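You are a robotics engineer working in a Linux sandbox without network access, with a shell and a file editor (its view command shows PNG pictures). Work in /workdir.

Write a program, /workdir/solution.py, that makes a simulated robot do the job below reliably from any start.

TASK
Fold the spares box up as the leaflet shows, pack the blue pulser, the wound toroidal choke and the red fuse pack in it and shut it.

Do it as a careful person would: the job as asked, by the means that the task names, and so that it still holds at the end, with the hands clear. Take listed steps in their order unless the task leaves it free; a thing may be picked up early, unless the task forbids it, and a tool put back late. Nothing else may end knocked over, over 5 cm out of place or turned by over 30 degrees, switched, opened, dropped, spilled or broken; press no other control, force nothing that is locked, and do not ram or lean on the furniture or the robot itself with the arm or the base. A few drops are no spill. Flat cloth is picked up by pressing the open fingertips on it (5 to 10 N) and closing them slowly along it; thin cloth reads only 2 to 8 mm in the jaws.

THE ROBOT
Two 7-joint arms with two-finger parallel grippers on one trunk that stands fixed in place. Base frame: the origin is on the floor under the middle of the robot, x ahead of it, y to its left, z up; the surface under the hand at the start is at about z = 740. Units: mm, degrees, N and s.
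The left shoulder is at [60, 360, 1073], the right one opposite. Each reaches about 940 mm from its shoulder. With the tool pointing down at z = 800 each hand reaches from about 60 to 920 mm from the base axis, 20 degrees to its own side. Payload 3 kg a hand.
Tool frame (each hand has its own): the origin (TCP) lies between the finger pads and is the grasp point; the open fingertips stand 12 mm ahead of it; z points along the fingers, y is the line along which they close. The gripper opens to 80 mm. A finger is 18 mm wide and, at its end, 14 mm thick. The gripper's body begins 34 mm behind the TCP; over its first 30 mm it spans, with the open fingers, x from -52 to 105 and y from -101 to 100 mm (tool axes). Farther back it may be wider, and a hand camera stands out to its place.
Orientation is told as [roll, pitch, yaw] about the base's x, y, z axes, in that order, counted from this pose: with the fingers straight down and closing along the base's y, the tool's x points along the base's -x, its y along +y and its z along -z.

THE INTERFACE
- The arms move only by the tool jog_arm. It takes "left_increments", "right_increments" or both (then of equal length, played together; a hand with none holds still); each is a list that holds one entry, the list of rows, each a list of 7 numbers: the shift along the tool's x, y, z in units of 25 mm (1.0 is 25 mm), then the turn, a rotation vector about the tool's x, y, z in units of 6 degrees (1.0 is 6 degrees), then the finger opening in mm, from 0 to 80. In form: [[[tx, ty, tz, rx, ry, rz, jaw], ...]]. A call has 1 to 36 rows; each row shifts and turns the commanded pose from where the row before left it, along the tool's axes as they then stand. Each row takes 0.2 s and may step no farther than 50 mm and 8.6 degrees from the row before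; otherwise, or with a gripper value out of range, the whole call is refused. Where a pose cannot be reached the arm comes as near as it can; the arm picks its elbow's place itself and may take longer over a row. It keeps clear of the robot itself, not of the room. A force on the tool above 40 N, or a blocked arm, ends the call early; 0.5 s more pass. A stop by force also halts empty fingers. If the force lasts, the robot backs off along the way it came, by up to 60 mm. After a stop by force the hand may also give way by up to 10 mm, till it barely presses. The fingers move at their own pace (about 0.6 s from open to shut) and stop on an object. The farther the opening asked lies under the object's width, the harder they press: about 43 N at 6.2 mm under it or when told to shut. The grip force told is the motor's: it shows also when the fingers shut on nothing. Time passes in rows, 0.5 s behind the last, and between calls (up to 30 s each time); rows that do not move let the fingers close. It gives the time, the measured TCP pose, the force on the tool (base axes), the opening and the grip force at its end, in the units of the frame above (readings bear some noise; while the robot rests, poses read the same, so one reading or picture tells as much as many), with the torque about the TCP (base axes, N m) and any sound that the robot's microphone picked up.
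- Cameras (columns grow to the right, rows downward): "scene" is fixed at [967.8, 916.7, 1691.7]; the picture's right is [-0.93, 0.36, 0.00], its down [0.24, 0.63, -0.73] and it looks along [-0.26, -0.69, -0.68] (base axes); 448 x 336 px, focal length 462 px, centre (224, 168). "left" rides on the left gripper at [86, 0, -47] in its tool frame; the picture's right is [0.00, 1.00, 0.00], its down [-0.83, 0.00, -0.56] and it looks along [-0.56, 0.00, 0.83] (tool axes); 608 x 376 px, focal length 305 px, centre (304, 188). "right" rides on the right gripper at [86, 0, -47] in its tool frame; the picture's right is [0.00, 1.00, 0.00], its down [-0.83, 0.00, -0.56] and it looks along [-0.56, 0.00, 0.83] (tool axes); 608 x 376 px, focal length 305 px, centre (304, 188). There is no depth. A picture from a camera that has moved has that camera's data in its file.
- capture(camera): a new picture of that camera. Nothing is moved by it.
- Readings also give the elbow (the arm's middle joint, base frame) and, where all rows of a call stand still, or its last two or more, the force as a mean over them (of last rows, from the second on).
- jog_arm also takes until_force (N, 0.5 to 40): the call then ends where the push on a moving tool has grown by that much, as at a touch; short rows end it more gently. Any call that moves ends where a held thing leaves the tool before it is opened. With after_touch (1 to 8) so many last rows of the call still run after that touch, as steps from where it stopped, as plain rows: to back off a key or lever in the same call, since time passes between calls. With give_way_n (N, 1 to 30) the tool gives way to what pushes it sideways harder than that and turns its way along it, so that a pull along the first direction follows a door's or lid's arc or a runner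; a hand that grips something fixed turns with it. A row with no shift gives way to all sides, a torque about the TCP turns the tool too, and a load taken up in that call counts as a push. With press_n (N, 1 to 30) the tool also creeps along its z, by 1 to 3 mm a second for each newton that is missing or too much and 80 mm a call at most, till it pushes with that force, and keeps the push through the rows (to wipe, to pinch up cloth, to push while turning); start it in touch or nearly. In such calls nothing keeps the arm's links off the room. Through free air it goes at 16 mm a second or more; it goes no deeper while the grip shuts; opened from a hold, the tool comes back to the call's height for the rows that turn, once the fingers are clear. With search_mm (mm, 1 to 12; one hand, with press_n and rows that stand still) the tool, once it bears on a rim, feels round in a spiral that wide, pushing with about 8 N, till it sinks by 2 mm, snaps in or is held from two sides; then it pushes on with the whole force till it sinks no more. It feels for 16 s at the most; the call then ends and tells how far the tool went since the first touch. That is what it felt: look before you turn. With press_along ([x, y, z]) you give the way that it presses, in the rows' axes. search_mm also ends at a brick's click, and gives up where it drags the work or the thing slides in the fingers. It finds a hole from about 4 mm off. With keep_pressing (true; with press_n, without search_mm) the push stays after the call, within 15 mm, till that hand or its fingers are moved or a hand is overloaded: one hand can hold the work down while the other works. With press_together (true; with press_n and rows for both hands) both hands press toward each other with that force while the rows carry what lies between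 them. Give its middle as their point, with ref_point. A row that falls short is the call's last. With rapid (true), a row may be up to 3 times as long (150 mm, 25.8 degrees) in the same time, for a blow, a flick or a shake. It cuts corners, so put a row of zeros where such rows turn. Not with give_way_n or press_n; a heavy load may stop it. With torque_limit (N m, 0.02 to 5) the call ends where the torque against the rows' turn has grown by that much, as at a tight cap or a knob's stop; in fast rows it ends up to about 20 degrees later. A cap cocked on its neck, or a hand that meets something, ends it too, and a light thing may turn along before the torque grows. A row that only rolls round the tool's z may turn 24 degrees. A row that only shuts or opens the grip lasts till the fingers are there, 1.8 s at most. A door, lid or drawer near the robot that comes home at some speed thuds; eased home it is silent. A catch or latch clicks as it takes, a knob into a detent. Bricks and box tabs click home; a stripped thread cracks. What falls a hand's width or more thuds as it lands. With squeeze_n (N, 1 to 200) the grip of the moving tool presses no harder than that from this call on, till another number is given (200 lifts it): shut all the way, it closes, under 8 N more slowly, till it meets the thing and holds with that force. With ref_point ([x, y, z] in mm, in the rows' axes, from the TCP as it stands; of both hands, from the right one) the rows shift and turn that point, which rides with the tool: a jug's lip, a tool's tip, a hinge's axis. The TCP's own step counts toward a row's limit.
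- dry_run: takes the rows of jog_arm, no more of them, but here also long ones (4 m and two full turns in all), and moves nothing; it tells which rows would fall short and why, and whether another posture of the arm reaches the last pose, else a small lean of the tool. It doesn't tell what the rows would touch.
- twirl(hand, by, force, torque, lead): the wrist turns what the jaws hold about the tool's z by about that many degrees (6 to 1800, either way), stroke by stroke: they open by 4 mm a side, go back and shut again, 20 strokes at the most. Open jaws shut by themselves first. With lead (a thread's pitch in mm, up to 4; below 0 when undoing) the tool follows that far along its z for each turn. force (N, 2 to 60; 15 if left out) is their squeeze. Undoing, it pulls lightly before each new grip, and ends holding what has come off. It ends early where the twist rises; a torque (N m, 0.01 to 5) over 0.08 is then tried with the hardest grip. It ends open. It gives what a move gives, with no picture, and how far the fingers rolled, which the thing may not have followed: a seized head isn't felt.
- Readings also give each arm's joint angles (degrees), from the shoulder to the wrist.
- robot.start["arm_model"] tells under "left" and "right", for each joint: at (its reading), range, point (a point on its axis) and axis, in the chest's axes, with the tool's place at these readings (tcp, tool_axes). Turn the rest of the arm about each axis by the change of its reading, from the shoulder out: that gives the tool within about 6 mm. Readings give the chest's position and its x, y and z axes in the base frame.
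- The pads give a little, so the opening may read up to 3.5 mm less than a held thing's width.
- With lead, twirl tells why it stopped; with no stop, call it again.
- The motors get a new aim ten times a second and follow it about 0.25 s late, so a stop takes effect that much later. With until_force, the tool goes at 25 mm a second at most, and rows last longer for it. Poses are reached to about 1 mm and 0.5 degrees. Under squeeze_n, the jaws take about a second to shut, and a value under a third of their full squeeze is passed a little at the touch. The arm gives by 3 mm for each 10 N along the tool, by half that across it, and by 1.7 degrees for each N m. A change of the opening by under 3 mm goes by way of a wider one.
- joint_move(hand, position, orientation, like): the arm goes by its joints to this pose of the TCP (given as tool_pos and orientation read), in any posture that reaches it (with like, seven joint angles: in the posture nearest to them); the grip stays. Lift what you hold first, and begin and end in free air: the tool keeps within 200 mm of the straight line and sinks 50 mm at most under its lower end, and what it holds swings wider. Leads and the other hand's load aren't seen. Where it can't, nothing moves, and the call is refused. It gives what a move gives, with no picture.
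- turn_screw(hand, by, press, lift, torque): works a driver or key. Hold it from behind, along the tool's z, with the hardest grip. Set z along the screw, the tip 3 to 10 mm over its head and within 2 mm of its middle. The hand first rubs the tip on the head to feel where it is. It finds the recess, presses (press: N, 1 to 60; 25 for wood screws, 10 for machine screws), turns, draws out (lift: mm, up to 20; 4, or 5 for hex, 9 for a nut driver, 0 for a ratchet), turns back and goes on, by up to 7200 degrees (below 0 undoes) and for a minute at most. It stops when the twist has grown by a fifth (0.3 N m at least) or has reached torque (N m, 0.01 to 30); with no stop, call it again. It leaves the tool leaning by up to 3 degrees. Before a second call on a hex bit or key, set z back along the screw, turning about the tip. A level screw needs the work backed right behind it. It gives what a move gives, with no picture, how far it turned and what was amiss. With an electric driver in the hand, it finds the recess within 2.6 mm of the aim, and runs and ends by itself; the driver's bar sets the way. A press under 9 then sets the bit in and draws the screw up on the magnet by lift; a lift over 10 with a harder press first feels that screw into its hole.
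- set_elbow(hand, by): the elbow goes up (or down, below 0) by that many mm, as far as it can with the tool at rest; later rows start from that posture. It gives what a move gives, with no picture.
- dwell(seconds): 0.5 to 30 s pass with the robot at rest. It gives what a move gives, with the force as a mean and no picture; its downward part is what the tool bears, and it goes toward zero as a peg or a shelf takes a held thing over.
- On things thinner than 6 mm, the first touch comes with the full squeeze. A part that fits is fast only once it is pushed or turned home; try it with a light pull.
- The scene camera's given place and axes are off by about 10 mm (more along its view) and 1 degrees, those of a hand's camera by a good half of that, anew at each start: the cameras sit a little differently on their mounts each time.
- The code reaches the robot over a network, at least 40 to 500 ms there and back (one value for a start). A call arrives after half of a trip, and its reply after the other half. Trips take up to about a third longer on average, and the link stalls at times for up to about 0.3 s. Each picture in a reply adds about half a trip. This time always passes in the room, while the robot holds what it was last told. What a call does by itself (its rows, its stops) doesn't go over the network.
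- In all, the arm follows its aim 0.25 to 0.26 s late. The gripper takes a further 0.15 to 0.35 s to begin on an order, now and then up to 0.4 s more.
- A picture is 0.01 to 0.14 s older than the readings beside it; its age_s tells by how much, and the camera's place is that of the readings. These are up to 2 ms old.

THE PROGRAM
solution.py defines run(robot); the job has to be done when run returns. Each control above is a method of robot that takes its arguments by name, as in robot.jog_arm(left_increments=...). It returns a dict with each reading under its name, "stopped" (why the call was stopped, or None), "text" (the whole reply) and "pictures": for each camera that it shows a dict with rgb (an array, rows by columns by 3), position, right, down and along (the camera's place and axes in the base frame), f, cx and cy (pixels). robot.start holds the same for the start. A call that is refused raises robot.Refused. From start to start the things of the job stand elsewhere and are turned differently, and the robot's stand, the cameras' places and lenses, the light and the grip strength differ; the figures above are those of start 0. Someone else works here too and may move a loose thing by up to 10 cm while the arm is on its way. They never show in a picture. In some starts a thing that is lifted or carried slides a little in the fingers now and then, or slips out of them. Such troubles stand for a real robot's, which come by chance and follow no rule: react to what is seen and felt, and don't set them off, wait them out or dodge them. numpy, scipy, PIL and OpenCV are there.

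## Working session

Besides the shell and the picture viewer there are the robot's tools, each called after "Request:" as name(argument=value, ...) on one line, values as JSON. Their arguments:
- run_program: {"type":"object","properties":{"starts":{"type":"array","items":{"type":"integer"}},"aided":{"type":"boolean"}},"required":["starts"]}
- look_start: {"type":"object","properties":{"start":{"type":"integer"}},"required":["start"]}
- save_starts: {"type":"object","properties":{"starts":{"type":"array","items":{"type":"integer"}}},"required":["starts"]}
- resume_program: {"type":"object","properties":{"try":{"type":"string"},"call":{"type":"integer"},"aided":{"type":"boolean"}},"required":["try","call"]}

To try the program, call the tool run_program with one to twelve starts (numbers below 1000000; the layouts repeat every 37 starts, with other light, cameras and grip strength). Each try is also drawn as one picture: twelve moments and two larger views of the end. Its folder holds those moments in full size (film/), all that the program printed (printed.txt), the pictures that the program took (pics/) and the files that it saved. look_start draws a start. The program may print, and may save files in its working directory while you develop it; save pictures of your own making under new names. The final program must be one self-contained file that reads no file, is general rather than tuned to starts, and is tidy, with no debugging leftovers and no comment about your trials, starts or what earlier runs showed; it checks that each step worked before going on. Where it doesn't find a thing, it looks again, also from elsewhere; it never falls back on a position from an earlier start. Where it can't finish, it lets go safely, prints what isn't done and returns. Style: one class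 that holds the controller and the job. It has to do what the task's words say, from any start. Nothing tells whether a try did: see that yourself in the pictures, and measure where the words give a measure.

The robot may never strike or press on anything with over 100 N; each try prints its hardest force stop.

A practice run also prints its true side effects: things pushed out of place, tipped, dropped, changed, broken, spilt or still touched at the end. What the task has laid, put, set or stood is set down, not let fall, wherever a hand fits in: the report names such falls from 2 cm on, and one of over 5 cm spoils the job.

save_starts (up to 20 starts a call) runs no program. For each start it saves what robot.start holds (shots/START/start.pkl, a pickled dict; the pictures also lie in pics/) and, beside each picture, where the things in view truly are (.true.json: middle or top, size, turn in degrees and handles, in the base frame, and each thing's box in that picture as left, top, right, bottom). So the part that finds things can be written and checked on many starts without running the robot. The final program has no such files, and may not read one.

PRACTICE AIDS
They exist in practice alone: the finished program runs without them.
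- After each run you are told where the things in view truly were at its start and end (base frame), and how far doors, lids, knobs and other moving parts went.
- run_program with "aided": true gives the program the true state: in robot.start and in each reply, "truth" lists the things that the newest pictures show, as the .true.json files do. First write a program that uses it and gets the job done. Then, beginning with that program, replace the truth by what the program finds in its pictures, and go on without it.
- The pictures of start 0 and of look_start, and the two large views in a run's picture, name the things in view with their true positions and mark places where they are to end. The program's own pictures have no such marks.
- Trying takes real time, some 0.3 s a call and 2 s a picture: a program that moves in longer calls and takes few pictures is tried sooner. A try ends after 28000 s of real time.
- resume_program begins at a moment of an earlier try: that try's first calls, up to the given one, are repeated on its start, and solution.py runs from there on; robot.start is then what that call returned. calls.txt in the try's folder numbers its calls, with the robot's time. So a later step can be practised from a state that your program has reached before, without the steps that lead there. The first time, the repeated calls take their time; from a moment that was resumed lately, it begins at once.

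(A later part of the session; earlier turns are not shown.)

Request:
run_program(starts=[244,245,246,248,250,252,253,254,255,256,258,231])

```text
start 244: the program ran to its end; ended at 664 s after 324 calls; force stops 2, the hardest at 41 N; side effects: none; picture: runs/113_start244/film.png
truly, at the start (base frame, mm): spares box middle [417.0, 5.0, 741.0], turned -65.0 degrees; blue pulser middle [834.0, -250.0, 750.0], turned 176.0 degrees; spares box inside top [418.0, 6.0, 743.0], turned -65.0 degrees; wound toroidal choke middle [573.0, -161.0, 750.0], turned 178.0 degrees; red fuse pack middle [294.0, -193.0, 750.0], turned -1.0 degrees; spares box lid flap middle [683.0, 132.0, 741.0], turned to 0.0 degrees (shut 90.0, open 0.0); leaflet middle [508.0, -371.0, 873.0], turned 179.0 degrees; spares box left lid wing middle [561.0, 179.0, 741.0], turned to 0.0 degrees (shut 90.0, open 0.0); spares box lid middle [599.0, 91.0, 741.0], turned to -0.0 degrees (shut 90.0, open 0.0); spares box right lid wing middle [642.0, 7.0, 741.0], turned to 0.0 degrees (shut 90.0, open 0.0); spares box back wall middle [510.0, 49.0, 741.0], turned to -0.0 degrees (shut 90.0, open 0.0); spares box left back ear middle [464.0, 144.0, 741.0], turned to 0.0 degrees (shut 90.0, open 0.0); spares box right back ear middle [555.0, -46.0, 741.0], turned to 0.0 degrees (shut 90.0, open 0.0); small toroid middle [922.0, 45.0, 757.0], turned 180.0 degrees; spares box right front ear middle [367.0, -135.0, 741.0], turned to -0.0 degrees (shut 90.0, open 0.0); spares box left side middle [372.0, 101.0, 741.0], turned to 0.0 degrees (shut 90.0, open 0.0)
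truly, at the end (base frame, mm): spares box wall top middle [362.0, -30.0, 790.0], turned to 82.8 degrees (shut 90.0, open 0.0); spares box lid middle [435.0, 8.0, 789.0], turned to 92.5 degrees (shut 90.0, open 0.0); spares box lid flap middle [369.0, -26.0, 769.0], turned to 87.3 degrees (shut 90.0, open 0.0); spares box inner wall middle [365.0, -28.0, 767.0], turned to 96.3 degrees (shut 90.0, open 0.0); spares box front wall middle [359.0, -32.0, 766.0], turned to 89.4 degrees (shut 90.0, open 0.0); spares box back wall middle [500.0, 42.0, 766.0], turned to 87.8 degrees (shut 90.0, open 0.0); spares box right lid wing middle [467.0, -59.0, 771.0], turned to 98.6 degrees (shut 90.0, open 0.0); spares box right side middle [467.0, -67.0, 766.0], turned to 89.9 degrees (shut 90.0, open 0.0); spares box left lid wing middle [398.0, 73.0, 771.0], turned to 98.4 degrees (shut 90.0, open 0.0); spares box left side middle [391.0, 78.0, 766.0], turned to 89.2 degrees (shut 90.0, open 0.0); leaflet middle [508.0, -371.0, 873.0], turned 179.0 degrees
truly, parts that move: spares box lid flap turns from 90 (shut) to 0 (open) degrees: 0 at the start, 0 to 121.3 on the way, 87.3 at the end; spares box left lid wing turns from 90 (shut) to 0 (open) degrees: 0 at the start, -0.5 to 172 on the way, 98.4 at the end; spares box lid turns from 90 (shut) to 0 (open) degrees: -0 at the start, -0.5 to 92.5 on the way, 92.5 at the end; spares box right lid wing turns from 90 (shut) to 0 (open) degrees: 0 at the start, 0 to 172 on the way, 98.6 at the end; spares box back wall turns from 90 (shut) to 0 (open) degrees: -0 at the start, -1.2 to 90.5 on the way, 87.8 at the end; spares box left back ear turns from 90 (shut) to 0 (open) degrees: 0 at the start, -52.9 to 91.2 on the way, 89.4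 at the end; spares box right back ear turns from 90 (shut) to 0 (open) degrees: 0 at the start, -55 to 93.6 on the way, 89.4 at the end; spares box right front ear turns from 90 (shut) to 0 (open) degrees: -0 at the start, -55.1 to 91.6 on the way, 89.6 at the end
packing the red fuse pack: the grasp missed

start 245: the program ran to its end; ended at 634 s after 290 calls; force stops 1, the hardest at 40 N; side effects: none; picture: runs/113_start245/film.png
truly, at the start (base frame, mm): spares box middle [525.0, 0.0, 741.0], turned -70.0 degrees; blue pulser middle [599.0, -208.0, 750.0], turned 85.0 degrees; spares box inside top [526.0, 1.0, 743.0], turned -70.0 degrees; wound toroidal choke middle [836.0, -74.0, 750.0], turned 24.0 degrees; red fuse pack middle [513.0, -249.0, 750.0], turned 12.0 degrees; leaflet middle [670.0, -408.0, 873.0], turned 178.0 degrees; spares box left back ear middle [586.0, 134.0, 741.0], turned to 0.0 degrees (shut 90.0, open 0.0); spares box left side middle [489.0, 99.0, 741.0], turned to 0.0 degrees (shut 90.0, open 0.0); spares box left lid wing middle [685.0, 159.0, 741.0], turned to 0.0 degrees (shut 90.0, open 0.0); spares box left front ear middle [390.0, 64.0, 741.0], turned to -0.0 degrees (shut 90.0, open 0.0); spares box back wall middle [622.0, 35.0, 741.0], turned to -0.0 degrees (shut 90.0, open 0.0); spares box right front ear middle [462.0, -135.0, 741.0], turned to -0.0 degrees (shut 90.0, open 0.0); spares box right side middle [560.0, -99.0, 741.0], turned to -0.0 degrees (shut 90.0, open 0.0); spares box lid middle [714.0, 68.0, 741.0], turned to -0.0 degrees (shut 90.0, open 0.0); spares box front wall middle [427.0, -35.0, 741.0], turned to -0.0 degrees (shut 90.0, open 0.0); spares box wall top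 middle [402.0, -44.0, 741.0], turned to -0.0 degrees (shut 90.0, open 0.0)
truly, at the end (base frame, mm): spares box wall top middle [438.0, -51.0, 790.0], turned to 81.9 degrees (shut 90.0, open 0.0); spares box lid middle [512.0, -17.0, 789.0], turned to 91.6 degrees (shut 90.0, open 0.0); spares box lid flap middle [445.0, -48.0, 769.0], turned to 88.4 degrees (shut 90.0, open 0.0); spares box inner wall middle [441.0, -49.0, 767.0], turned to 97.2 degrees (shut 90.0, open 0.0); spares box front wall middle [435.0, -52.0, 766.0], turned to 89.5 degrees (shut 90.0, open 0.0); spares box back wall middle [579.0, 13.0, 766.0], turned to 88.8 degrees (shut 90.0, open 0.0); spares box right lid wing middle [540.0, -86.0, 771.0], turned to 98.7 degrees (shut 90.0, open 0.0); spares box right side middle [540.0, -94.0, 766.0], turned to 89.9 degrees (shut 90.0, open 0.0); spares box left lid wing middle [479.0, 49.0, 771.0], turned to 98.9 degrees (shut 90.0, open 0.0); spares box left side middle [473.0, 55.0, 766.0], turned to 89.2 degrees (shut 90.0, open 0.0); leaflet middle [670.0, -408.0, 873.0], turned 178.0 degrees; small toroid middle [1022.0, 45.0, 757.0], turned 180.0 degrees
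truly, parts that move: spares box left back ear turns from 90 (shut) to 0 (open) degrees: 0 at the start, -56.5 to 92.1 on the way, 89.5 at the end; spares box left side turns from 90 (shut) to 0 (open) degrees: 0 at the start, 0 to 154.3 on the way, 89.2 at the end; spares box left lid wing turns from 90 (shut) to 0 (open) degrees: 0 at the start, -0.1 to 172 on the way, 98.9 at the end; spares box left front ear turns from 90 (shut) to 0 (open) degrees: -0 at the start, -56.6 to 90.5 on the way, 89.7 at the end; spares box back wall turns from 90 (shut) to 0 (open) degrees: -0 at the start, -0.9 to 90.5 on the way, 88.8 at the end; spares box right front ear turns from 90 (shut) to 0 (open) degrees: -0 at the start, -56.5 to 90.1 on the way, 89.6 at the end; spares box right side turns from 90 (shut) to 0 (open) degrees: -0 at the start, -0 to 154.3 on the way, 89.9 at the end; spares box lid turns from 90 (shut) to 0 (open) degrees: -0 at the start, -0.3 to 91.6 on the way, 91.6 at the end

start 246: the program ran to its end; ended at 624 s after 273 calls; force stops 1, the hardest at 40 N; side effects: none; picture: runs/113_start246/film.png
truly, at the start (base frame, mm): spares box middle [611.0, 152.0, 741.0], turned -62.0 degrees; blue pulser middle [796.0, 35.0, 750.0], turned 28.0 degrees; spares box inside top [613.0, 152.0, 743.0], turned -62.0 degrees; wound toroidal choke middle [756.0, -169.0, 750.0], turned 102.0 degrees; red fuse pack middle [742.0, -65.0, 750.0], turned 167.0 degrees; spares box left front ear middle [469.0, 195.0, 741.0], turned to -0.0 degrees (shut 90.0, open 0.0); spares box left side middle [562.0, 245.0, 741.0], turned to -0.0 degrees (shut 90.0, open 0.0); spares box front wall middle [520.0, 103.0, 741.0], turned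 to -0.0 degrees (shut 90.0, open 0.0); spares box wall top middle [496.0, 90.0, 741.0], turned to -0.0 degrees (shut 90.0, open 0.0); spares box inner wall middle [472.0, 77.0, 741.0], turned to 0.0 degrees (shut 90.0, open 0.0); spares box left back ear middle [652.0, 293.0, 741.0], turned to 0.0 degrees (shut 90.0, open 0.0); spares box right front ear middle [569.0, 9.0, 741.0], turned to -0.0 degrees (shut 90.0, open 0.0); spares box back wall middle [702.0, 200.0, 741.0], turned to -0.0 degrees (shut 90.0, open 0.0); spares box right side middle [661.0, 58.0, 741.0], turned to 0.0 degrees (shut 90.0, open 0.0); spares box left lid wing middle [747.0, 332.0, 741.0], turned to 0.0 degrees (shut 90.0, open 0.0); spares box lid middle [789.0, 247.0, 741.0], turned to 0.0 degrees (shut 90.0, open 0.0)
truly, at the end (base frame, mm): spares box wall top middle [409.0, 32.0, 790.0], turned to 80.8 degrees (shut 90.0, open 0.0); spares box lid middle [479.0, 75.0, 786.0], turned to 93.9 degrees (shut 90.0, open 0.0); spares box inner wall middle [412.0, 34.0, 767.0], turned to 98.3 degrees (shut 90.0, open 0.0); spares box front wall middle [406.0, 31.0, 766.0], turned to 89.5 degrees (shut 90.0, open 0.0); spares box lid flap middle [416.0, 37.0, 763.0], turned to 86.1 degrees (shut 90.0, open 0.0); spares box back wall middle [542.0, 114.0, 766.0], turned to 88.7 degrees (shut 90.0, open 0.0); spares box right lid wing middle [516.0, 10.0, 768.0], turned to 96.3 degrees (shut 90.0, open 0.0); spares box right side middle [516.0, 3.0, 766.0], turned to 89.9 degrees (shut 90.0, open 0.0); spares box left lid wing middle [438.0, 137.0, 768.0], turned to 99.0 degrees (shut 90.0, open 0.0); spares box left side middle [431.0, 142.0, 766.0], turned to 89.5 degrees (shut 90.0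, open 0.0)
truly, parts that move: spares box left front ear turns from 90 (shut) to 0 (open) degrees: -0 at the start, -39.1 to 92.2 on the way, 89.6 at the end; spares box left side turns from 90 (shut) to 0 (open) degrees: -0 at the start, -0 to 149.6 on the way, 89.5 at the end; spares box front wall turns from 90 (shut) to 0 (open) degrees: -0 at the start, -0.2 to 90.6 on the way, 89.5 at the end; spares box wall top turns from 90 (shut) to 0 (open) degrees: -0 at the start, -0 to 84.8 on the way, 80.8 at the end; spares box inner wall turns from 90 (shut) to 0 (open) degrees: 0 at the start, 0 to 133.3 on the way, 98.3 at the end; spares box left back ear turns from 90 (shut) to 0 (open) degrees: 0 at the start, -39.1 to 92.2 on the way, 89.5 at the end; spares box right front ear turns from 90 (shut) to 0 (open) degrees: -0 at the start, -50.2 to 91 on the way, 89.6 at the end; spares box back wall turns from 90 (shut) to 0 (open) degrees: -0 at the start, -0.7 to 90.5 on the way, 88.7 at the end
folding a wing: a hand was stopped

start 248: the program ran to its end; ended at 595 s after 282 calls; force stops 1, the hardest at 40 N; side effects: none; picture: runs/113_start248/film.png
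truly, at the start (base frame, mm): spares box middle [500.0, 29.0, 741.0], turned -80.0 degrees; blue pulser middle [779.0, -253.0, 750.0], turned 70.0 degrees; spares box inside top [501.0, 29.0, 743.0], turned -80.0 degrees; wound toroidal choke middle [560.0, -166.0, 750.0], turned 163.0 degrees; red fuse pack middle [380.0, -193.0, 750.0], turned -108.0 degrees; leaflet middle [480.0, -372.0, 873.0], turned -172.0 degrees; spares box front wall middle [398.0, 11.0, 741.0], turned to -0.0 degrees (shut 90.0, open 0.0); spares box wall top middle [371.0, 6.0, 741.0], turned to -0.0 degrees (shut 90.0, open 0.0); spares box left front ear middle [378.0, 114.0, 741.0], turned to -0.0 degrees (shut 90.0, open 0.0); spares box inner wall middle [344.0, 1.0, 741.0], turned to 0.0 degrees (shut 90.0, open 0.0); spares box left side middle [481.0, 133.0, 741.0], turned to 0.0 degrees (shut 90.0, open 0.0); spares box right front ear middle [414.0, -94.0, 741.0], turned to -0.0 degrees (shut 90.0, open 0.0); spares box right side middle [518.0, -75.0, 741.0], turned to 0.0 degrees (shut 90.0, open 0.0); spares box back wall middle [601.0, 47.0, 741.0], turned to -0.0 degrees (shut 90.0, open 0.0); spares box left back ear middle [582.0, 150.0, 741.0], turned to 0.0 degrees (shut 90.0, open 0.0); spares box right back ear middle [619.0, -57.0, 741.0], turned to 0.0 degrees (shut 90.0, open 0.0)
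truly, at the end (base frame, mm): spares box wall top middle [351.0, -11.0, 790.0], turned to 84.9 degrees (shut 90.0, open 0.0); spares box lid middle [431.0, 8.0, 788.0], turned to 92.5 degrees (shut 90.0, open 0.0); spares box lid flap middle [358.0, -9.0, 767.0], turned to 87.4 degrees (shut 90.0, open 0.0); spares box inner wall middle [355.0, -10.0, 766.0], turned to 94.2 degrees (shut 90.0, open 0.0); spares box front wall middle [348.0, -12.0, 766.0], turned to 89.4 degrees (shut 90.0, open 0.0); spares box back wall middle [503.0, 24.0, 766.0], turned to 88.4 degrees (shut 90.0, open 0.0); spares box right lid wing middle [445.0, -65.0, 770.0], turned to 98.5 degrees (shut 90.0, open 0.0); spares box right side middle [443.0, -74.0, 766.0], turned to 89.3 degrees (shut 90.0, open 0.0); spares box left lid wing middle [412.0, 79.0, 770.0], turned to 98.7 degrees (shut 90.0, open 0.0); spares box left side middle [406.0, 86.0, 766.0], turned to 89.3 degrees (shut 90.0, open 0.0); leaflet middle [480.0, -372.0, 873.0], turned -172.0 degrees; small toroid middle [922.0, 45.0, 757.0], turned 180.0 degrees
truly, parts that move: spares box front wall turns from 90 (shut) to 0 (open) degrees: -0 at the start, -0.2 to 90.6 on the way, 89.4 at the end; spares box wall top turns from 90 (shut) to 0 (open) degrees: -0 at the start, -0 to 88.8 on the way, 84.9 at the end; spares box left front ear turns from 90 (shut) to 0 (open) degrees: -0 at the start, -49.5 to 90.2 on the way, 89.6 at the end; spares box inner wall turns from 90 (shut) to 0 (open) degrees: 0 at the start, 0 to 137.3 on the way, 94.2 at the end; spares box left side turns from 90 (shut) to 0 (open) degrees: 0 at the start, 0 to 152.2 on the way, 89.3 at the end; spares box right front ear turns from 90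 (shut) to 0 (open) degrees: -0 at the start, -56.7 to 90.1 on the way, 89.6 at the end; spares box right side turns from 90 (shut) to 0 (open) degrees: 0 at the start, 0 to 154.3 on the way, 89.3 at the end; spares box back wall turns from 90 (shut) to 0 (open) degrees: -0 at the start, -0.3 to 90.5 on the way, 88.4 at the end

start 250: the program ran to its end; ended at 609 s after 276 calls; force stops 0; side effects: none; picture: runs/113_start250/film.png
truly, at the start (base frame, mm): spares box middle [538.0, 7.0, 741.0], turned -75.0 degrees; blue pulser middle [852.0, -108.0, 750.0], turned -98.0 degrees; spares box inside top [539.0, 7.0, 743.0], turned -75.0 degrees; wound toroidal choke middle [317.0, -93.0, 750.0], turned 67.0 degrees; red fuse pack middle [320.0, -167.0, 750.0], turned 87.0 degrees; leaflet middle [582.0, -371.0, 873.0], turned 177.0 degrees; spares box right front ear middle [463.0, -122.0, 741.0], turned to -0.0 degrees (shut 90.0, open 0.0); spares box left back ear middle [610.0, 135.0, 741.0], turned to 0.0 degrees (shut 90.0, open 0.0); spares box left side middle [511.0, 109.0, 741.0], turned to 0.0 degrees (shut 90.0, open 0.0); spares box right side middle [565.0, -95.0, 741.0], turned to 0.0 degrees (shut 90.0, open 0.0); spares box left lid wing middle [711.0, 151.0, 741.0], turned to 0.0 degrees (shut 90.0, open 0.0); spares box inner wall middle [385.0, -33.0, 741.0], turned to 0.0 degrees (shut 90.0, open 0.0); spares box wall top middle [411.0, -27.0, 741.0], turned to -0.0 degrees (shut 90.0, open 0.0); spares box left front ear middle [409.0, 82.0, 741.0], turned to -0.0 degrees (shut 90.0, open 0.0); spares box front wall middle [438.0, -20.0, 741.0], turned to -0.0 degrees (shut 90.0, open 0.0); spares box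 back wall middle [637.0, 33.0, 741.0], turned to -0.0 degrees (shut 90.0, open 0.0)
truly, at the end (base frame, mm): spares box wall top middle [386.0, -39.0, 790.0], turned to 85.9 degrees (shut 90.0, open 0.0); spares box lid middle [466.0, -18.0, 790.0], turned to 92.2 degrees (shut 90.0, open 0.0); spares box lid flap middle [394.0, -37.0, 771.0], turned to 87.3 degrees (shut 90.0, open 0.0); spares box inner wall middle [389.0, -38.0, 766.0], turned to 93.2 degrees (shut 90.0, open 0.0); spares box front wall middle [382.0, -40.0, 766.0], turned to 89.4 degrees (shut 90.0, open 0.0); spares box right lid wing middle [482.0, -90.0, 772.0], turned to 98.7 degrees (shut 90.0, open 0.0); spares box back wall middle [536.0, 1.0, 766.0], turned to 87.4 degrees (shut 90.0, open 0.0); spares box right side middle [480.0, -98.0, 766.0], turned to 91.2 degrees (shut 90.0, open 0.0); spares box left lid wing middle [444.0, 53.0, 772.0], turned to 98.5 degrees (shut 90.0, open 0.0); spares box left side middle [438.0, 59.0, 766.0], turned to 89.3 degrees (shut 90.0, open 0.0); leaflet middle [582.0, -371.0, 873.0], turned 177.0 degrees; small toroid middle [942.0, 49.0, 757.0], turned -179.0 degrees
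truly, parts that move: spares box right front ear turns from 90 (shut) to 0 (open) degrees: -0 at the start, -61 to 90.6 on the way, 89.6 at the end; spares box left back ear turns from 90 (shut) to 0 (open) degrees: 0 at the start, -50.2 to 93.3 on the way, 89.4 at the end; spares box left side turns from 90 (shut) to 0 (open) degrees: 0 at the start, 0 to 152.5 on the way, 89.3 at the end; spares box right side turns from 90 (shut) to 0 (open) degrees: 0 at the start, 0 to 155.6 on the way, 91.2 at the end; spares box left lid wing turns from 90 (shut) to 0 (open) degrees: 0 at the start, 0 to 172 on the way, 98.5 at the end; spares box inner wall turns from 90 (shut) to 0 (open) degrees: 0 at the start, 0 to 136.6 on the way, 93.2 at the end; spares box wall top turns from 90 (shut) to 0 (open) degrees: -0 at the start, -0 to 89.8 on the way, 85.9 at the end; spares box left front ear turns from 90 (shut) to 0 (open) degrees: -0 at the start, -50.3 to 90.6 on the way, 89.6 at the end

start 252: the program ran to its end; ended at 621 s after 305 calls; force stops 1, the hardest at 40 N; side effects: none; picture: runs/113_start252/film.png
truly, at the start (base frame, mm): spares box middle [506.0, 39.0, 741.0], turned -77.0 degrees; blue pulser middle [861.0, 107.0, 750.0], turned 12.0 degrees; spares box inside top [508.0, 40.0, 743.0], turned -77.0 degrees; wound toroidal choke middle [670.0, -108.0, 750.0], turned 26.0 degrees; red fuse pack middle [565.0, -218.0, 750.0], turned 1.0 degrees; spares box left side middle [482.0, 142.0, 741.0], turned to -0.0 degrees (shut 90.0, open 0.0); spares box left back ear middle [583.0, 165.0, 741.0], turned to 0.0 degrees (shut 90.0, open 0.0); spares box right side middle [529.0, -64.0, 741.0], turned to 0.0 degrees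 (shut 90.0, open 0.0); spares box right front ear middle [427.0, -87.0, 741.0], turned to -0.0 degrees (shut 90.0, open 0.0); spares box left front ear middle [380.0, 119.0, 741.0], turned to -0.0 degrees (shut 90.0, open 0.0); spares box right back ear middle [630.0, -41.0, 741.0], turned to 0.0 degrees (shut 90.0, open 0.0); spares box back wall middle [607.0, 62.0, 741.0], turned to -0.0 degrees (shut 90.0, open 0.0); spares box left lid wing middle [684.0, 178.0, 741.0], turned to 0.0 degrees (shut 90.0, open 0.0); spares box front wall middle [405.0, 16.0, 741.0], turned to -0.0 degrees (shut 90.0, open 0.0); spares box wall top middle [379.0, 10.0, 741.0], turned to -0.0 degrees (shut 90.0, open 0.0); spares box lid middle [702.0, 84.0, 741.0], turned to 0.0 degrees (shut 90.0, open 0.0)
truly, at the end (base frame, mm): spares box wall top middle [366.0, -14.0, 790.0], turned to 85.4 degrees (shut 90.0, open 0.0); spares box lid middle [445.0, 12.0, 790.0], turned to 92.4 degrees (shut 90.0, open 0.0); spares box lid flap middle [374.0, -11.0, 770.0], turned to 87.2 degrees (shut 90.0, open 0.0); spares box inner wall middle [370.0, -13.0, 766.0], turned to 93.8 degrees (shut 90.0, open 0.0); spares box front wall middle [363.0, -15.0, 766.0], turned to 89.4 degrees (shut 90.0, open 0.0); spares box right lid wing middle [465.0, -60.0, 772.0], turned to 98.5 degrees (shut 90.0, open 0.0); spares box back wall middle [515.0, 35.0, 766.0], turned to 87.4 degrees (shut 90.0, open 0.0); spares box right side middle [464.0, -68.0, 766.0], turned to 89.7 degrees (shut 90.0, open 0.0); spares box left lid wing middle [419.0, 81.0, 772.0], turned to 98.7 degrees (shut 90.0, open 0.0); spares box left side middle [413.0, 87.0, 766.0], turned to 89.3 degrees (shut 90.0,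 open 0.0); leaflet middle [918.0, -98.0, 873.0], turned -140.0 degrees
truly, parts that move: spares box left side turns from 90 (shut) to 0 (open) degrees: -0 at the start, -0 to 153.5 on the way, 89.3 at the end; spares box left back ear turns from 90 (shut) to 0 (open) degrees: 0 at the start, -54 to 91.6 on the way, 89.4 at the end; spares box right side turns from 90 (shut) to 0 (open) degrees: 0 at the start, 0 to 155.5 on the way, 89.7 at the end; spares box right front ear turns from 90 (shut) to 0 (open) degrees: -0 at the start, -60.4 to 92.1 on the way, 89.6 at the end; spares box left front ear turns from 90 (shut) to 0 (open) degrees: -0 at the start, -54 to 90.3 on the way, 89.6 at the end; spares box right back ear turns from 90 (shut) to 0 (open) degrees: 0 at the start, -60.3 to 90.4 on the way, 89.4 at the end; spares box back wall turns from 90 (shut) to 0 (open) degrees: -0 at the start, -1.1 to 90.5 on the way, 87.4 at the end; spares box left lid wing turns from 90 (shut) to 0 (open) degrees: 0 at the start, 0 to 172 on the way, 98.7 at the end

start 253: the program ran to its end; ended at 728 s after 296 calls; force stops 0; side effects: none; picture: runs/113_start253/film.png
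truly, at the start (base frame, mm): spares box middle [417.0, -20.0, 741.0], turned -66.0 degrees; blue pulser middle [828.0, -119.0, 750.0], turned 31.0 degrees; spares box inside top [419.0, -20.0, 743.0], turned -66.0 degrees; wound toroidal choke middle [608.0, -153.0, 750.0], turned -55.0 degrees; red fuse pack middle [461.0, -198.0, 750.0], turned -124.0 degrees; leaflet middle [547.0, -369.0, 873.0], turned -173.0 degrees; spares box lid flap middle [687.0, 99.0, 741.0], turned to 0.0 degrees (shut 90.0, open 0.0); spares box lid middle [601.0, 61.0, 741.0], turned to -0.0 degrees (shut 90.0, open 0.0); spares box left lid wing middle [566.0, 150.0, 741.0], turned to 0.0 degrees (shut 90.0, open 0.0); spares box right lid wing middle [643.0, -25.0, 741.0], turned to 0.0 degrees (shut 90.0, open 0.0); spares box back wall middle [512.0, 21.0, 741.0], turned to -0.0 degrees (shut 90.0, open 0.0); spares box left back ear middle [469.0, 118.0, 741.0], turned to 0.0 degrees (shut 90.0, open 0.0); spares box right back ear middle [554.0, -75.0, 741.0], turned to 0.0 degrees (shut 90.0, open 0.0); spares box left side middle [375.0, 76.0, 741.0], turned to 0.0 degrees (shut 90.0, open 0.0); small toroid middle [922.0, 45.0, 757.0], turned 180.0 degrees; spares box right side middle [460.0, -117.0, 741.0], turned to -0.0 degrees (shut 90.0, open 0.0)
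truly, at the end (base frame, mm): spares box wall top middle [367.0, -66.0, 790.0], turned to 83.6 degrees (shut 90.0, open 0.0); spares box lid middle [440.0, -27.0, 789.0], turned to 93.2 degrees (shut 90.0, open 0.0); spares box lid flap middle [374.0, -62.0, 768.0], turned to 86.5 degrees (shut 90.0, open 0.0); spares box inner wall middle [370.0, -64.0, 767.0], turned to 95.5 degrees (shut 90.0, open 0.0); spares box front wall middle [364.0, -67.0, 766.0], turned to 89.4 degrees (shut 90.0, open 0.0); spares box back wall middle [505.0, 7.0, 766.0], turned to 87.4 degrees (shut 90.0, open 0.0); spares box right lid wing middle [472.0, -94.0, 770.0], turned to 98.5 degrees (shut 90.0, open 0.0); spares box right side middle [472.0, -103.0, 766.0], turned to 89.9 degrees (shut 90.0, open 0.0); spares box left lid wing middle [404.0, 37.0, 770.0], turned to 99.2 degrees (shut 90.0, open 0.0); spares box left side middle [396.0, 42.0, 766.0], turned to 89.6 degrees (shut 90.0, open 0.0); leaflet middle [547.0, -369.0, 873.0], turned -173.0 degrees
truly, parts that move: spares box lid flap turns from 90 (shut) to 0 (open) degrees: 0 at the start, 0 to 122.3 on the way, 86.5 at the end; spares box lid turns from 90 (shut) to 0 (open) degrees: -0 at the start, -0.4 to 93.2 on the way, 93.2 at the end; spares box left lid wing turns from 90 (shut) to 0 (open) degrees: 0 at the start, 0 to 172 on the way, 99.2 at the end; spares box right lid wing turns from 90 (shut) to 0 (open) degrees: 0 at the start, 0 to 171.1 on the way, 98.5 at the end; spares box back wall turns from 90 (shut) to 0 (open) degrees: -0 at the start, -0.9 to 90.5 on the way, 87.4 at the end; spares box left back ear turns from 90 (shut) to 0 (open) degrees: 0 at the start, -58.3 to 94.8 on the way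, 89.4 at the end; spares box right back ear turns from 90 (shut) to 0 (open) degrees: 0 at the start, -64.1 to 91.6 on the way, 89.4 at the end; spares box left side turns from 90 (shut) to 0 (open) degrees: 0 at the start, 0 to 154.8 on the way, 89.6 at the end

start 254: the program ran to its end; ended at 658 s after 312 calls; force stops 3, the hardest at 40 N; side effects: none; picture: runs/113_start254/film.png
truly, at the start (base frame, mm): spares box middle [547.0, 3.0, 741.0], turned -16.0 degrees; blue pulser middle [688.0, -129.0, 750.0], turned -130.0 degrees; spares box inside top [547.0, 4.0, 743.0], turned -16.0 degrees; wound toroidal choke middle [794.0, 117.0, 750.0], turned -22.0 degrees; red fuse pack middle [556.0, -258.0, 750.0], turned 1.0 degrees; spares box inner wall middle [503.0, -149.0, 741.0], turned to 0.0 degrees (shut 90.0, open 0.0); spares box lid middle [603.0, 196.0, 741.0], turned to -0.0 degrees (shut 90.0, open 0.0); spares box right lid wing middle [696.0, 172.0, 741.0], turned to 0.0 degrees (shut 90.0, open 0.0); spares box wall top middle [510.0, -123.0, 741.0], turned to -0.0 degrees (shut 90.0, open 0.0); spares box lid flap middle [629.0, 286.0, 741.0], turned to 0.0 degrees (shut 90.0, open 0.0); spares box front wall middle [518.0, -97.0, 741.0], turned to -0.0 degrees (shut 90.0, open 0.0); spares box back wall middle [576.0, 102.0, 741.0], turned to -0.0 degrees (shut 90.0, open 0.0); spares box right front ear middle [619.0, -128.0, 741.0], turned to -0.0 degrees (shut 90.0, open 0.0); spares box right back ear middle [677.0, 72.0, 741.0], turned to 0.0 degrees (shut 90.0, open 0.0); spares box left lid wing middle [512.0, 226.0, 741.0], turned to 0.0 degrees (shut 90.0, open 0.0); spares box left front ear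 middle [416.0, -69.0, 741.0], turned to -0.0 degrees (shut 90.0, open 0.0)
truly, at the end (base frame, mm): spares box wall top middle [509.0, -148.0, 790.0], turned to 84.6 degrees (shut 90.0, open 0.0); spares box lid middle [535.0, -71.0, 788.0], turned to 91.4 degrees (shut 90.0, open 0.0); spares box lid flap middle [512.0, -141.0, 768.0], turned to 88.7 degrees (shut 90.0, open 0.0); spares box inner wall middle [510.0, -145.0, 766.0], turned to 94.5 degrees (shut 90.0, open 0.0); spares box front wall middle [508.0, -152.0, 766.0], turned to 89.4 degrees (shut 90.0, open 0.0); spares box back wall middle [559.0, -1.0, 766.0], turned to 89.4 degrees (shut 90.0, open 0.0); spares box right lid wing middle [605.0, -97.0, 770.0], turned to 98.4 degrees (shut 90.0, open 0.0); spares box right side middle [611.0, -102.0, 766.0], turned to 90.2 degrees (shut 90.0, open 0.0); spares box left lid wing middle [464.0, -50.0, 770.0], turned to 98.9 degrees (shut 90.0, open 0.0); spares box left side middle [456.0, -50.0, 766.0], turned to 89.2 degrees (shut 90.0, open 0.0); leaflet middle [855.0, -192.0, 873.0], turned -135.0 degrees
truly, parts that move: spares box inner wall turns from 90 (shut) to 0 (open) degrees: 0 at the start, 0 to 131.6 on the way, 94.5 at the end; spares box lid turns from 90 (shut) to 0 (open) degrees: -0 at the start, -0.3 to 91.4 on the way, 91.4 at the end; spares box right lid wing turns from 90 (shut) to 0 (open) degrees: 0 at the start, 0 to 171.6 on the way, 98.4 at the end; spares box wall top turns from 90 (shut) to 0 (open) degrees: -0 at the start, -0 to 88.4 on the way, 84.6 at the end; spares box lid flap turns from 90 (shut) to 0 (open) degrees: 0 at the start, 0 to 122.3 on the way, 88.7 at the end; spares box front wall turns from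 90 (shut) to 0 (open) degrees: -0 at the start, -0.1 to 90.6 on the way, 89.4 at the end; spares box back wall turns from 90 (shut) to 0 (open) degrees: -0 at the start, -0.3 to 90.5 on the way, 89.4 at the end; spares box right front ear turns from 90 (shut) to 0 (open) degrees: -0 at the start, -51.3 to 91 on the way, 89.6 at the end

start 255: the program ran to its end; ended at 658 s after 303 calls; force stops 3, the hardest at 44 N; side effects: none; picture: runs/113_start255/film.png
truly, at the start (base frame, mm): spares box middle [404.0, 2.0, 741.0], turned -67.0 degrees; blue pulser middle [834.0, -155.0, 750.0], turned 126.0 degrees; spares box inside top [405.0, 2.0, 743.0], turned -67.0 degrees; wound toroidal choke middle [612.0, -149.0, 750.0], turned -85.0 degrees; red fuse pack middle [521.0, -192.0, 750.0], turned -15.0 degrees; leaflet middle [648.0, -357.0, 873.0], turned -178.0 degrees; spares box left lid wing middle [554.0, 170.0, 741.0], turned to 0.0 degrees (shut 90.0, open 0.0); spares box lid flap middle [675.0, 117.0, 741.0], turned to 0.0 degrees (shut 90.0, open 0.0); spares box lid middle [589.0, 81.0, 741.0], turned to -0.0 degrees (shut 90.0, open 0.0); spares box left back ear middle [457.0, 139.0, 741.0], turned to 0.0 degrees (shut 90.0, open 0.0); spares box right side middle [445.0, -95.0, 741.0], turned to -0.0 degrees (shut 90.0, open 0.0); spares box back wall middle [499.0, 42.0, 741.0], turned to -0.0 degrees (shut 90.0, open 0.0); spares box right lid wing middle [629.0, -6.0, 741.0], turned to 0.0 degrees (shut 90.0, open 0.0); spares box right front ear middle [349.0, -136.0, 741.0], turned to -0.0 degrees (shut 90.0, open 0.0); spares box right back ear middle [540.0, -55.0, 741.0], turned to 0.0 degrees (shut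 90.0, open 0.0); spares box left side middle [362.0, 99.0, 741.0], turned to 0.0 degrees (shut 90.0, open 0.0)
truly, at the end (base frame, mm): spares box wall top middle [347.0, -34.0, 790.0], turned to 84.6 degrees (shut 90.0, open 0.0); spares box lid middle [419.0, 3.0, 786.0], turned to 93.3 degrees (shut 90.0, open 0.0); spares box inner wall middle [350.0, -32.0, 766.0], turned to 94.5 degrees (shut 90.0, open 0.0); spares box front wall middle [344.0, -36.0, 766.0], turned to 89.4 degrees (shut 90.0, open 0.0); spares box lid flap middle [354.0, -31.0, 763.0], turned to 86.8 degrees (shut 90.0, open 0.0); spares box back wall middle [485.0, 36.0, 766.0], turned to 89.3 degrees (shut 90.0, open 0.0); spares box right lid wing middle [451.0, -64.0, 768.0], turned to 98.3 degrees (shut 90.0, open 0.0); spares box right side middle [452.0, -72.0, 766.0], turned to 89.6 degrees (shut 90.0, open 0.0); spares box left lid wing middle [384.0, 68.0, 768.0], turned to 98.8 degrees (shut 90.0, open 0.0); spares box left side middle [377.0, 73.0, 766.0], turned to 89.5 degrees (shut 90.0, open 0.0); leaflet middle [648.0, -357.0, 873.0], turned -178.0 degrees
truly, parts that move: spares box left lid wing turns from 90 (shut) to 0 (open) degrees: 0 at the start, -0.1 to 172 on the way, 98.8 at the end; spares box lid flap turns from 90 (shut) to 0 (open) degrees: 0 at the start, 0 to 122.1 on the way, 86.8 at the end; spares box lid turns from 90 (shut) to 0 (open) degrees: -0 at the start, -0.2 to 93.3 on the way, 93.3 at the end; spares box left back ear turns from 90 (shut) to 0 (open) degrees: 0 at the start, -56.2 to 92 on the way, 89.5 at the end; spares box right side turns from 90 (shut) to 0 (open) degrees: -0 at the start, -0 to 155.8 on the way, 89.6 at the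 end; spares box back wall turns from 90 (shut) to 0 (open) degrees: -0 at the start, -0.7 to 90.5 on the way, 89.3 at the end; spares box right lid wing turns from 90 (shut) to 0 (open) degrees: 0 at the start, 0 to 172 on the way, 98.3 at the end; spares box right front ear turns from 90 (shut) to 0 (open) degrees: -0 at the start, -61.4 to 90.2 on the way, 89.6 at the end

start 256: the program ran to its end; ended at 636 s after 305 calls; force stops 3, the hardest at 40 N; side effects: none; picture: runs/113_start256/film.png
truly, at the start (base frame, mm): spares box middle [578.0, 49.0, 741.0], turned -32.0 degrees; blue pulser middle [728.0, -38.0, 750.0], turned -127.0 degrees; spares box inside top [578.0, 51.0, 743.0], turned -32.0 degrees; wound toroidal choke middle [803.0, 18.0, 750.0], turned 108.0 degrees; red fuse pack middle [538.0, -208.0, 750.0], turned -62.0 degrees; spares box left lid wing middle [607.0, 273.0, 741.0], turned to 0.0 degrees (shut 90.0, open 0.0); spares box lid middle [686.0, 219.0, 741.0], turned to 0.0 degrees (shut 90.0, open 0.0); spares box left back ear middle [544.0, 192.0, 741.0], turned to 0.0 degrees (shut 90.0, open 0.0); spares box lid flap middle [736.0, 298.0, 741.0], turned to 0.0 degrees (shut 90.0, open 0.0); spares box back wall middle [633.0, 136.0, 741.0], turned to -0.0 degrees (shut 90.0, open 0.0); spares box right lid wing middle [768.0, 171.0, 741.0], turned to 0.0 degrees (shut 90.0, open 0.0); spares box left side middle [488.0, 106.0, 741.0], turned to 0.0 degrees (shut 90.0, open 0.0); spares box inner wall middle [493.0, -84.0, 741.0], turned to 0.0 degrees (shut 90.0, open 0.0); spares box right back ear middle [722.0, 79.0, 741.0], turned to 0.0 degrees (shut 90.0, open 0.0); spares box right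 front ear middle [610.0, -96.0, 741.0], turned to -0.0 degrees (shut 90.0, open 0.0); spares box wall top middle [508.0, -61.0, 741.0], turned to -0.0 degrees (shut 90.0, open 0.0)
truly, at the end (base frame, mm): spares box wall top middle [487.0, -109.0, 790.0], turned to 83.4 degrees (shut 90.0, open 0.0); spares box lid middle [532.0, -39.0, 788.0], turned to 93.8 degrees (shut 90.0, open 0.0); spares box inner wall middle [489.0, -105.0, 767.0], turned to 95.6 degrees (shut 90.0, open 0.0); spares box lid flap middle [492.0, -102.0, 766.0], turned to 85.9 degrees (shut 90.0, open 0.0); spares box front wall middle [485.0, -111.0, 766.0], turned to 89.4 degrees (shut 90.0, open 0.0); spares box back wall middle [571.0, 23.0, 766.0], turned to 87.5 degrees (shut 90.0, open 0.0); spares box right lid wing middle [593.0, -81.0, 769.0], turned to 97.5 degrees (shut 90.0, open 0.0); spares box right side middle [597.0, -88.0, 766.0], turned to 90.0 degrees (shut 90.0, open 0.0); spares box left lid wing middle [467.0, -1.0, 769.0], turned to 98.2 degrees (shut 90.0, open 0.0); spares box left side middle [459.0, -1.0, 766.0], turned to 89.4 degrees (shut 90.0, open 0.0); leaflet middle [841.0, -227.0, 873.0], turned -135.0 degrees
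truly, parts that move: spares box left lid wing turns from 90 (shut) to 0 (open) degrees: 0 at the start, 0 to 172 on the way, 98.2 at the end; spares box lid turns from 90 (shut) to 0 (open) degrees: 0 at the start, -0.4 to 93.8 on the way, 93.8 at the end; spares box left back ear turns from 90 (shut) to 0 (open) degrees: 0 at the start, -33.8 to 93.1 on the way, 89.6 at the end; spares box lid flap turns from 90 (shut) to 0 (open) degrees: 0 at the start, 0 to 120.5 on the way, 85.9 at the end; spares box back wall turns from 90 (shut) to 0 (open) degrees: -0 at the start, -0.6 to 90.5 on the way, 87.5 at the end; spares box right lid wing turns from 90 (shut) to 0 (open) degrees: 0 at the start, 0 to 170.9 on the way, 97.5 at the end; spares box left side turns from 90 (shut) to 0 (open) degrees: 0 at the start, 0 to 148.3 on the way, 89.4 at the end; spares box inner wall turns from 90 (shut) to 0 (open) degrees: 0 at the start, 0 to 129.8 on the way, 95.6 at the end

start 258: the program ran to its end; ended at 645 s after 305 calls; force stops 3, the hardest at 40 N; side effects: none; picture: runs/113_start258/film.png
truly, at the start (base frame, mm): spares box middle [588.0, 109.0, 741.0], turned -45.0 degrees; blue pulser middle [876.0, 24.0, 750.0], turned 69.0 degrees; spares box inside top [589.0, 110.0, 743.0], turned -45.0 degrees; wound toroidal choke middle [732.0, -69.0, 750.0], turned 166.0 degrees; red fuse pack middle [619.0, -121.0, 750.0], turned 176.0 degrees; spares box left lid wing middle [664.0, 321.0, 741.0], turned to 0.0 degrees (shut 90.0, open 0.0); spares box left back ear middle [585.0, 256.0, 741.0], turned to 0.0 degrees (shut 90.0, open 0.0); spares box lid middle [730.0, 252.0, 741.0], turned to 0.0 degrees (shut 90.0,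 open 0.0); spares box back wall middle [660.0, 182.0, 741.0], turned to -0.0 degrees (shut 90.0, open 0.0); spares box left side middle [513.0, 183.0, 741.0], turned to 0.0 degrees (shut 90.0, open 0.0); spares box lid flap middle [795.0, 318.0, 741.0], turned to 0.0 degrees (shut 90.0, open 0.0); small toroid middle [832.0, 401.0, 757.0], turned -135.0 degrees; spares box right front ear middle [588.0, -40.0, 741.0], turned to -0.0 degrees (shut 90.0, open 0.0); spares box inner wall middle [477.0, -3.0, 741.0], turned to 0.0 degrees (shut 90.0, open 0.0); spares box right lid wing middle [799.0, 186.0, 741.0], turned to 0.0 degrees (shut 90.0, open 0.0); spares box wall top middle [496.0, 16.0, 741.0], turned to -0.0 degrees (shut 90.0, open 0.0)
truly, at the end (base frame, mm): spares box wall top middle [449.0, -51.0, 790.0], turned to 83.2 degrees (shut 90.0, open 0.0); spares box lid middle [507.0, 9.0, 789.0], turned to 92.7 degrees (shut 90.0, open 0.0); spares box lid flap middle [455.0, -45.0, 770.0], turned to 86.9 degrees (shut 90.0, open 0.0); spares box inner wall middle [452.0, -49.0, 767.0], turned to 95.9 degrees (shut 90.0, open 0.0); spares box front wall middle [447.0, -54.0, 766.0], turned to 89.4 degrees (shut 90.0, open 0.0); spares box back wall middle [557.0, 62.0, 766.0], turned to 87.4 degrees (shut 90.0, open 0.0); spares box right lid wing middle [558.0, -45.0, 771.0], turned to 98.6 degrees (shut 90.0, open 0.0); spares box right side middle [561.0, -53.0, 766.0], turned to 89.8 degrees (shut 90.0, open 0.0); spares box left lid wing middle [451.0, 58.0, 771.0], turned to 98.5 degrees (shut 90.0, open 0.0); spares box left side middle [443.0, 60.0, 766.0], turned to 89.4 degrees (shut 90.0, open 0.0); small toroid middle [838.0, 409.0, 757.0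], turned -137.0 degrees; leaflet middle [880.0, -203.0, 873.0], turned -132.0 degrees
truly, parts that move: spares box left lid wing turns from 90 (shut) to 0 (open) degrees: 0 at the start, 0 to 172 on the way, 98.5 at the end; spares box left back ear turns from 90 (shut) to 0 (open) degrees: 0 at the start, -47.6 to 94.5 on the way, 89.4 at the end; spares box lid turns from 90 (shut) to 0 (open) degrees: 0 at the start, -0.3 to 92.7 on the way, 92.7 at the end; spares box back wall turns from 90 (shut) to 0 (open) degrees: -0 at the start, -0.8 to 90.5 on the way, 87.4 at the end; spares box left side turns from 90 (shut) to 0 (open) degrees: 0 at the start, 0 to 151.8 on the way, 89.4 at the end; spares box lid flap turns from 90 (shut) to 0 (open) degrees: 0 at the start, 0 to 122.8 on the way, 86.9 at the end; spares box right front ear turns from 90 (shut) to 0 (open) degrees: -0 at the start, -40.3 to 90.2 on the way, 89.6 at the end; spares box inner wall turns from 90 (shut) to 0 (open) degrees: 0 at the start, 0 to 134.8 on the way, 95.9 at the end
packing the wound toroidal choke: the grasp missed

start 231: the program ran to its end; ended at 504 s after 226 calls; force stops 0; side effects: none; picture: runs/113_start231/film.png
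truly, at the start (base frame, mm): spares box middle [583.0, 85.0, 741.0], turned -36.0 degrees; blue pulser middle [919.0, 198.0, 750.0], turned -107.0 degrees; spares box inside top [584.0, 87.0, 743.0], turned -36.0 degrees; wound toroidal choke middle [712.0, -49.0, 750.0], turned -165.0 degrees; red fuse pack middle [579.0, -192.0, 750.0], turned 102.0 degrees; leaflet middle [838.0, -160.0, 873.0], turned -136.0 degrees; spares box right front ear middle [608.0, -62.0, 741.0], turned to -0.0 degrees (shut 90.0, open 0.0); spares box inner wall middle [491.0, -43.0, 741.0], turned to 0.0 degrees (shut 90.0, open 0.0); spares box left back ear middle [557.0, 230.0, 741.0], turned to 0.0 degrees (shut 90.0, open 0.0); spares box wall top middle [507.0, -21.0, 741.0], turned to -0.0 degrees (shut 90.0, open 0.0); spares box front wall middle [523.0, 1.0, 741.0], turned to -0.0 degrees (shut 90.0, open 0.0); spares box left lid wing middle [625.0, 307.0, 741.0], turned to 0.0 degrees (shut 90.0, open 0.0); spares box right side middle [669.0, 24.0, 741.0], turned to 0.0 degrees (shut 90.0, open 0.0); spares box left side middle [497.0, 147.0, 741.0], turned to 0.0 degrees (shut 90.0, open 0.0); spares box back wall middle [643.0, 169.0, 741.0], turned to -0.0 degrees (shut 90.0, open 0.0); spares box lid middle [700.0, 249.0, 741.0], turned to 0.0 degrees (shut 90.0, open 0.0)
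truly, at the end (base frame, mm): spares box middle [521.0, -25.0, 741.0], turned -37.0 degrees; blue pulser middle [919.0, 198.0, 750.0], turned -107.0 degrees; spares box inside top [522.0, -23.0, 743.0], turned -37.0 degrees; wound toroidal choke middle [712.0, -49.0, 750.0], turned -165.0 degrees; red fuse pack middle [579.0, -192.0, 750.0], turned 102.0 degrees; strike ring middle [997.0, 333.0, 755.0], turned -135.0 degrees; spares box lid flap middle [672.0, 173.0, 857.0], turned to 66.3 degrees (shut 90.0, open 0.0); ring rest middle [997.0, 333.0, 745.0], turned -135.0 degrees; small toroid middle [832.0, 401.0, 757.0], turned -135.0 degrees; spares box right lid wing middle [689.0, 73.0, 819.0], turned to 98.0 degrees (shut 90.0, open 0.0); spares box lid middle [634.0, 123.0, 801.0], turned to -0.0 degrees (shut 90.0, open 0.0); primary winding middle [924.0, 516.0, 753.0], turned -135.0 degrees; spares box left lid wing middle [571.0, 163.0, 818.0], turned to 98.6 degrees (shut 90.0, open 0.0); leaflet middle [838.0, -160.0, 873.0], turned -136.0 degrees; spares box right back ear middle [612.0, 4.0, 765.0], turned to 85.1 degrees (shut 90.0, open 0.0); spares box back wall middle [582.0, 55.0, 753.0], turned to 29.2 degrees (shut 90.0, open 0.0)
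truly, parts that move: spares box right front ear turns from 90 (shut) to 0 (open) degrees: -0 at the start, -61.4 to 90.2 on the way, 89.6 at the end; spares box inner wall turns from 90 (shut) to 0 (open) degrees: 0 at the start, 0 to 133.6 on the way, 95 at the end; spares box left back ear turns from 90 (shut) to 0 (open) degrees: 0 at the start, -45.1 to 94.6 on the way, 85.8 at the end; spares box wall top turns from 90 (shut) to 0 (open) degrees: -0 at the start, -0 to 87.7 on the way, 84.1 at the end; spares box front wall turns from 90 (shut) to 0 (open) degrees: -0 at the start, -0.1 to 90.6 on the way, 89.4 at the end; spares box left lid wing turns from 90 (shut) to 0 (open) degrees: 0 at the start, 0 to 172 on the way, 98.6 at the end; spares box right side turns from 90 (shut) to 0 (open) degrees: 0 at the start, 0 to 155.8 on the way, 90.2 at the end; spares box left side turns from 90 (shut) to 0 (open) degrees: 0 at the start, 0 to 151.2 on the way, 89 at the end
packing the blue pulser: the fingers came down on something
packing the blue pulser: the fingers came down on something
packing the blue pulser: the fingers came down on something
Not done: packing the blue pulser, and all that follows it.
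```

```bash
cd /workdir; cat runs/113_start231/printed.txt; cat runs/113_start231/calls.txt | tail -60 | cut -c1-260; ls runs/113_start231/pics | tail -30; ls runs/113_start231
```

```text
packing the blue pulser: the fingers came down on something
packing the blue pulser: the fingers came down on something
packing the blue pulser: the fingers came down on something
Not done: packing the blue pulser, and all that follows it.
167 404.5 s capture
168 404.6 s capture
169 414.0 s jog_arm
170 415.7 s joint_move
171 419.1 s jog_arm
172 426.9 s jog_arm
173 434.7 s jog_arm
174 438.6 s jog_arm
175 441.4 s jog_arm
176 443.0 s jog_arm
177 443.1 s capture
178 443.2 s capture
179 443.4 s capture
180 448.6 s jog_arm
181 449.4 s joint_move
182 450.6 s jog_arm
183 452.4 s joint_move
184 453.5 s jog_arm
185 454.7 s jog_arm
186 455.9 s jog_arm
187 457.2 s jog_arm
188 460.2 s jog_arm
189 463.2 s jog_arm
190 464.5 s joint_move
191 466.9 s jog_arm
192 467.0 s capture
193 468.4 s jog_arm
194 469.6 s jog_arm
195 470.3 s jog_arm
196 471.7 s jog_arm
197 473.5 s jog_arm
198 475.0 s jog_arm
199 475.1 s capture
200 475.2 s capture
201 475.4 s capture
202 478.8 s jog_arm
203 478.9 s capture
204 480.3 s jog_arm
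205 481.5 s jog_arm
206 482.2 s jog_arm
207 483.7 s jog_arm
208 485.1 s jog_arm
209 486.7 s jog_arm
210 486.8 s capture
211 487.0 s capture
212 487.2 s capture
213 490.6 s jog_arm
214 490.6 s capture
215 492.1 s jog_arm
216 493.4 s jog_arm
217 494.2 s jog_arm
218 495.6 s jog_arm
219 497.0 s jog_arm
220 498.6 s jog_arm
221 498.7 s capture
222 498.9 s capture
223 499.0 s capture
224 501.7 s jog_arm
225 503.1 s jog_arm
226 504.4 s jog_arm
215_left.json
215_left.png
216_right.json
216_right.png
217_scene.json
217_scene.png
231_left.json
231_left.png
238_left.json
238_left.png
239_right.json
239_right.png
240_scene.json
240_scene.png
242_left.json
242_left.png
249_left.json
249_left.png
250_right.json
250_right.png
251_scene.json
251_scene.png
253_left.json
253_left.png
260_left.json
260_left.png
261_right.json
261_right.png
262_scene.json
262_scene.png
calls.txt
film
film.png
pics
printed.txt
solution.py
```

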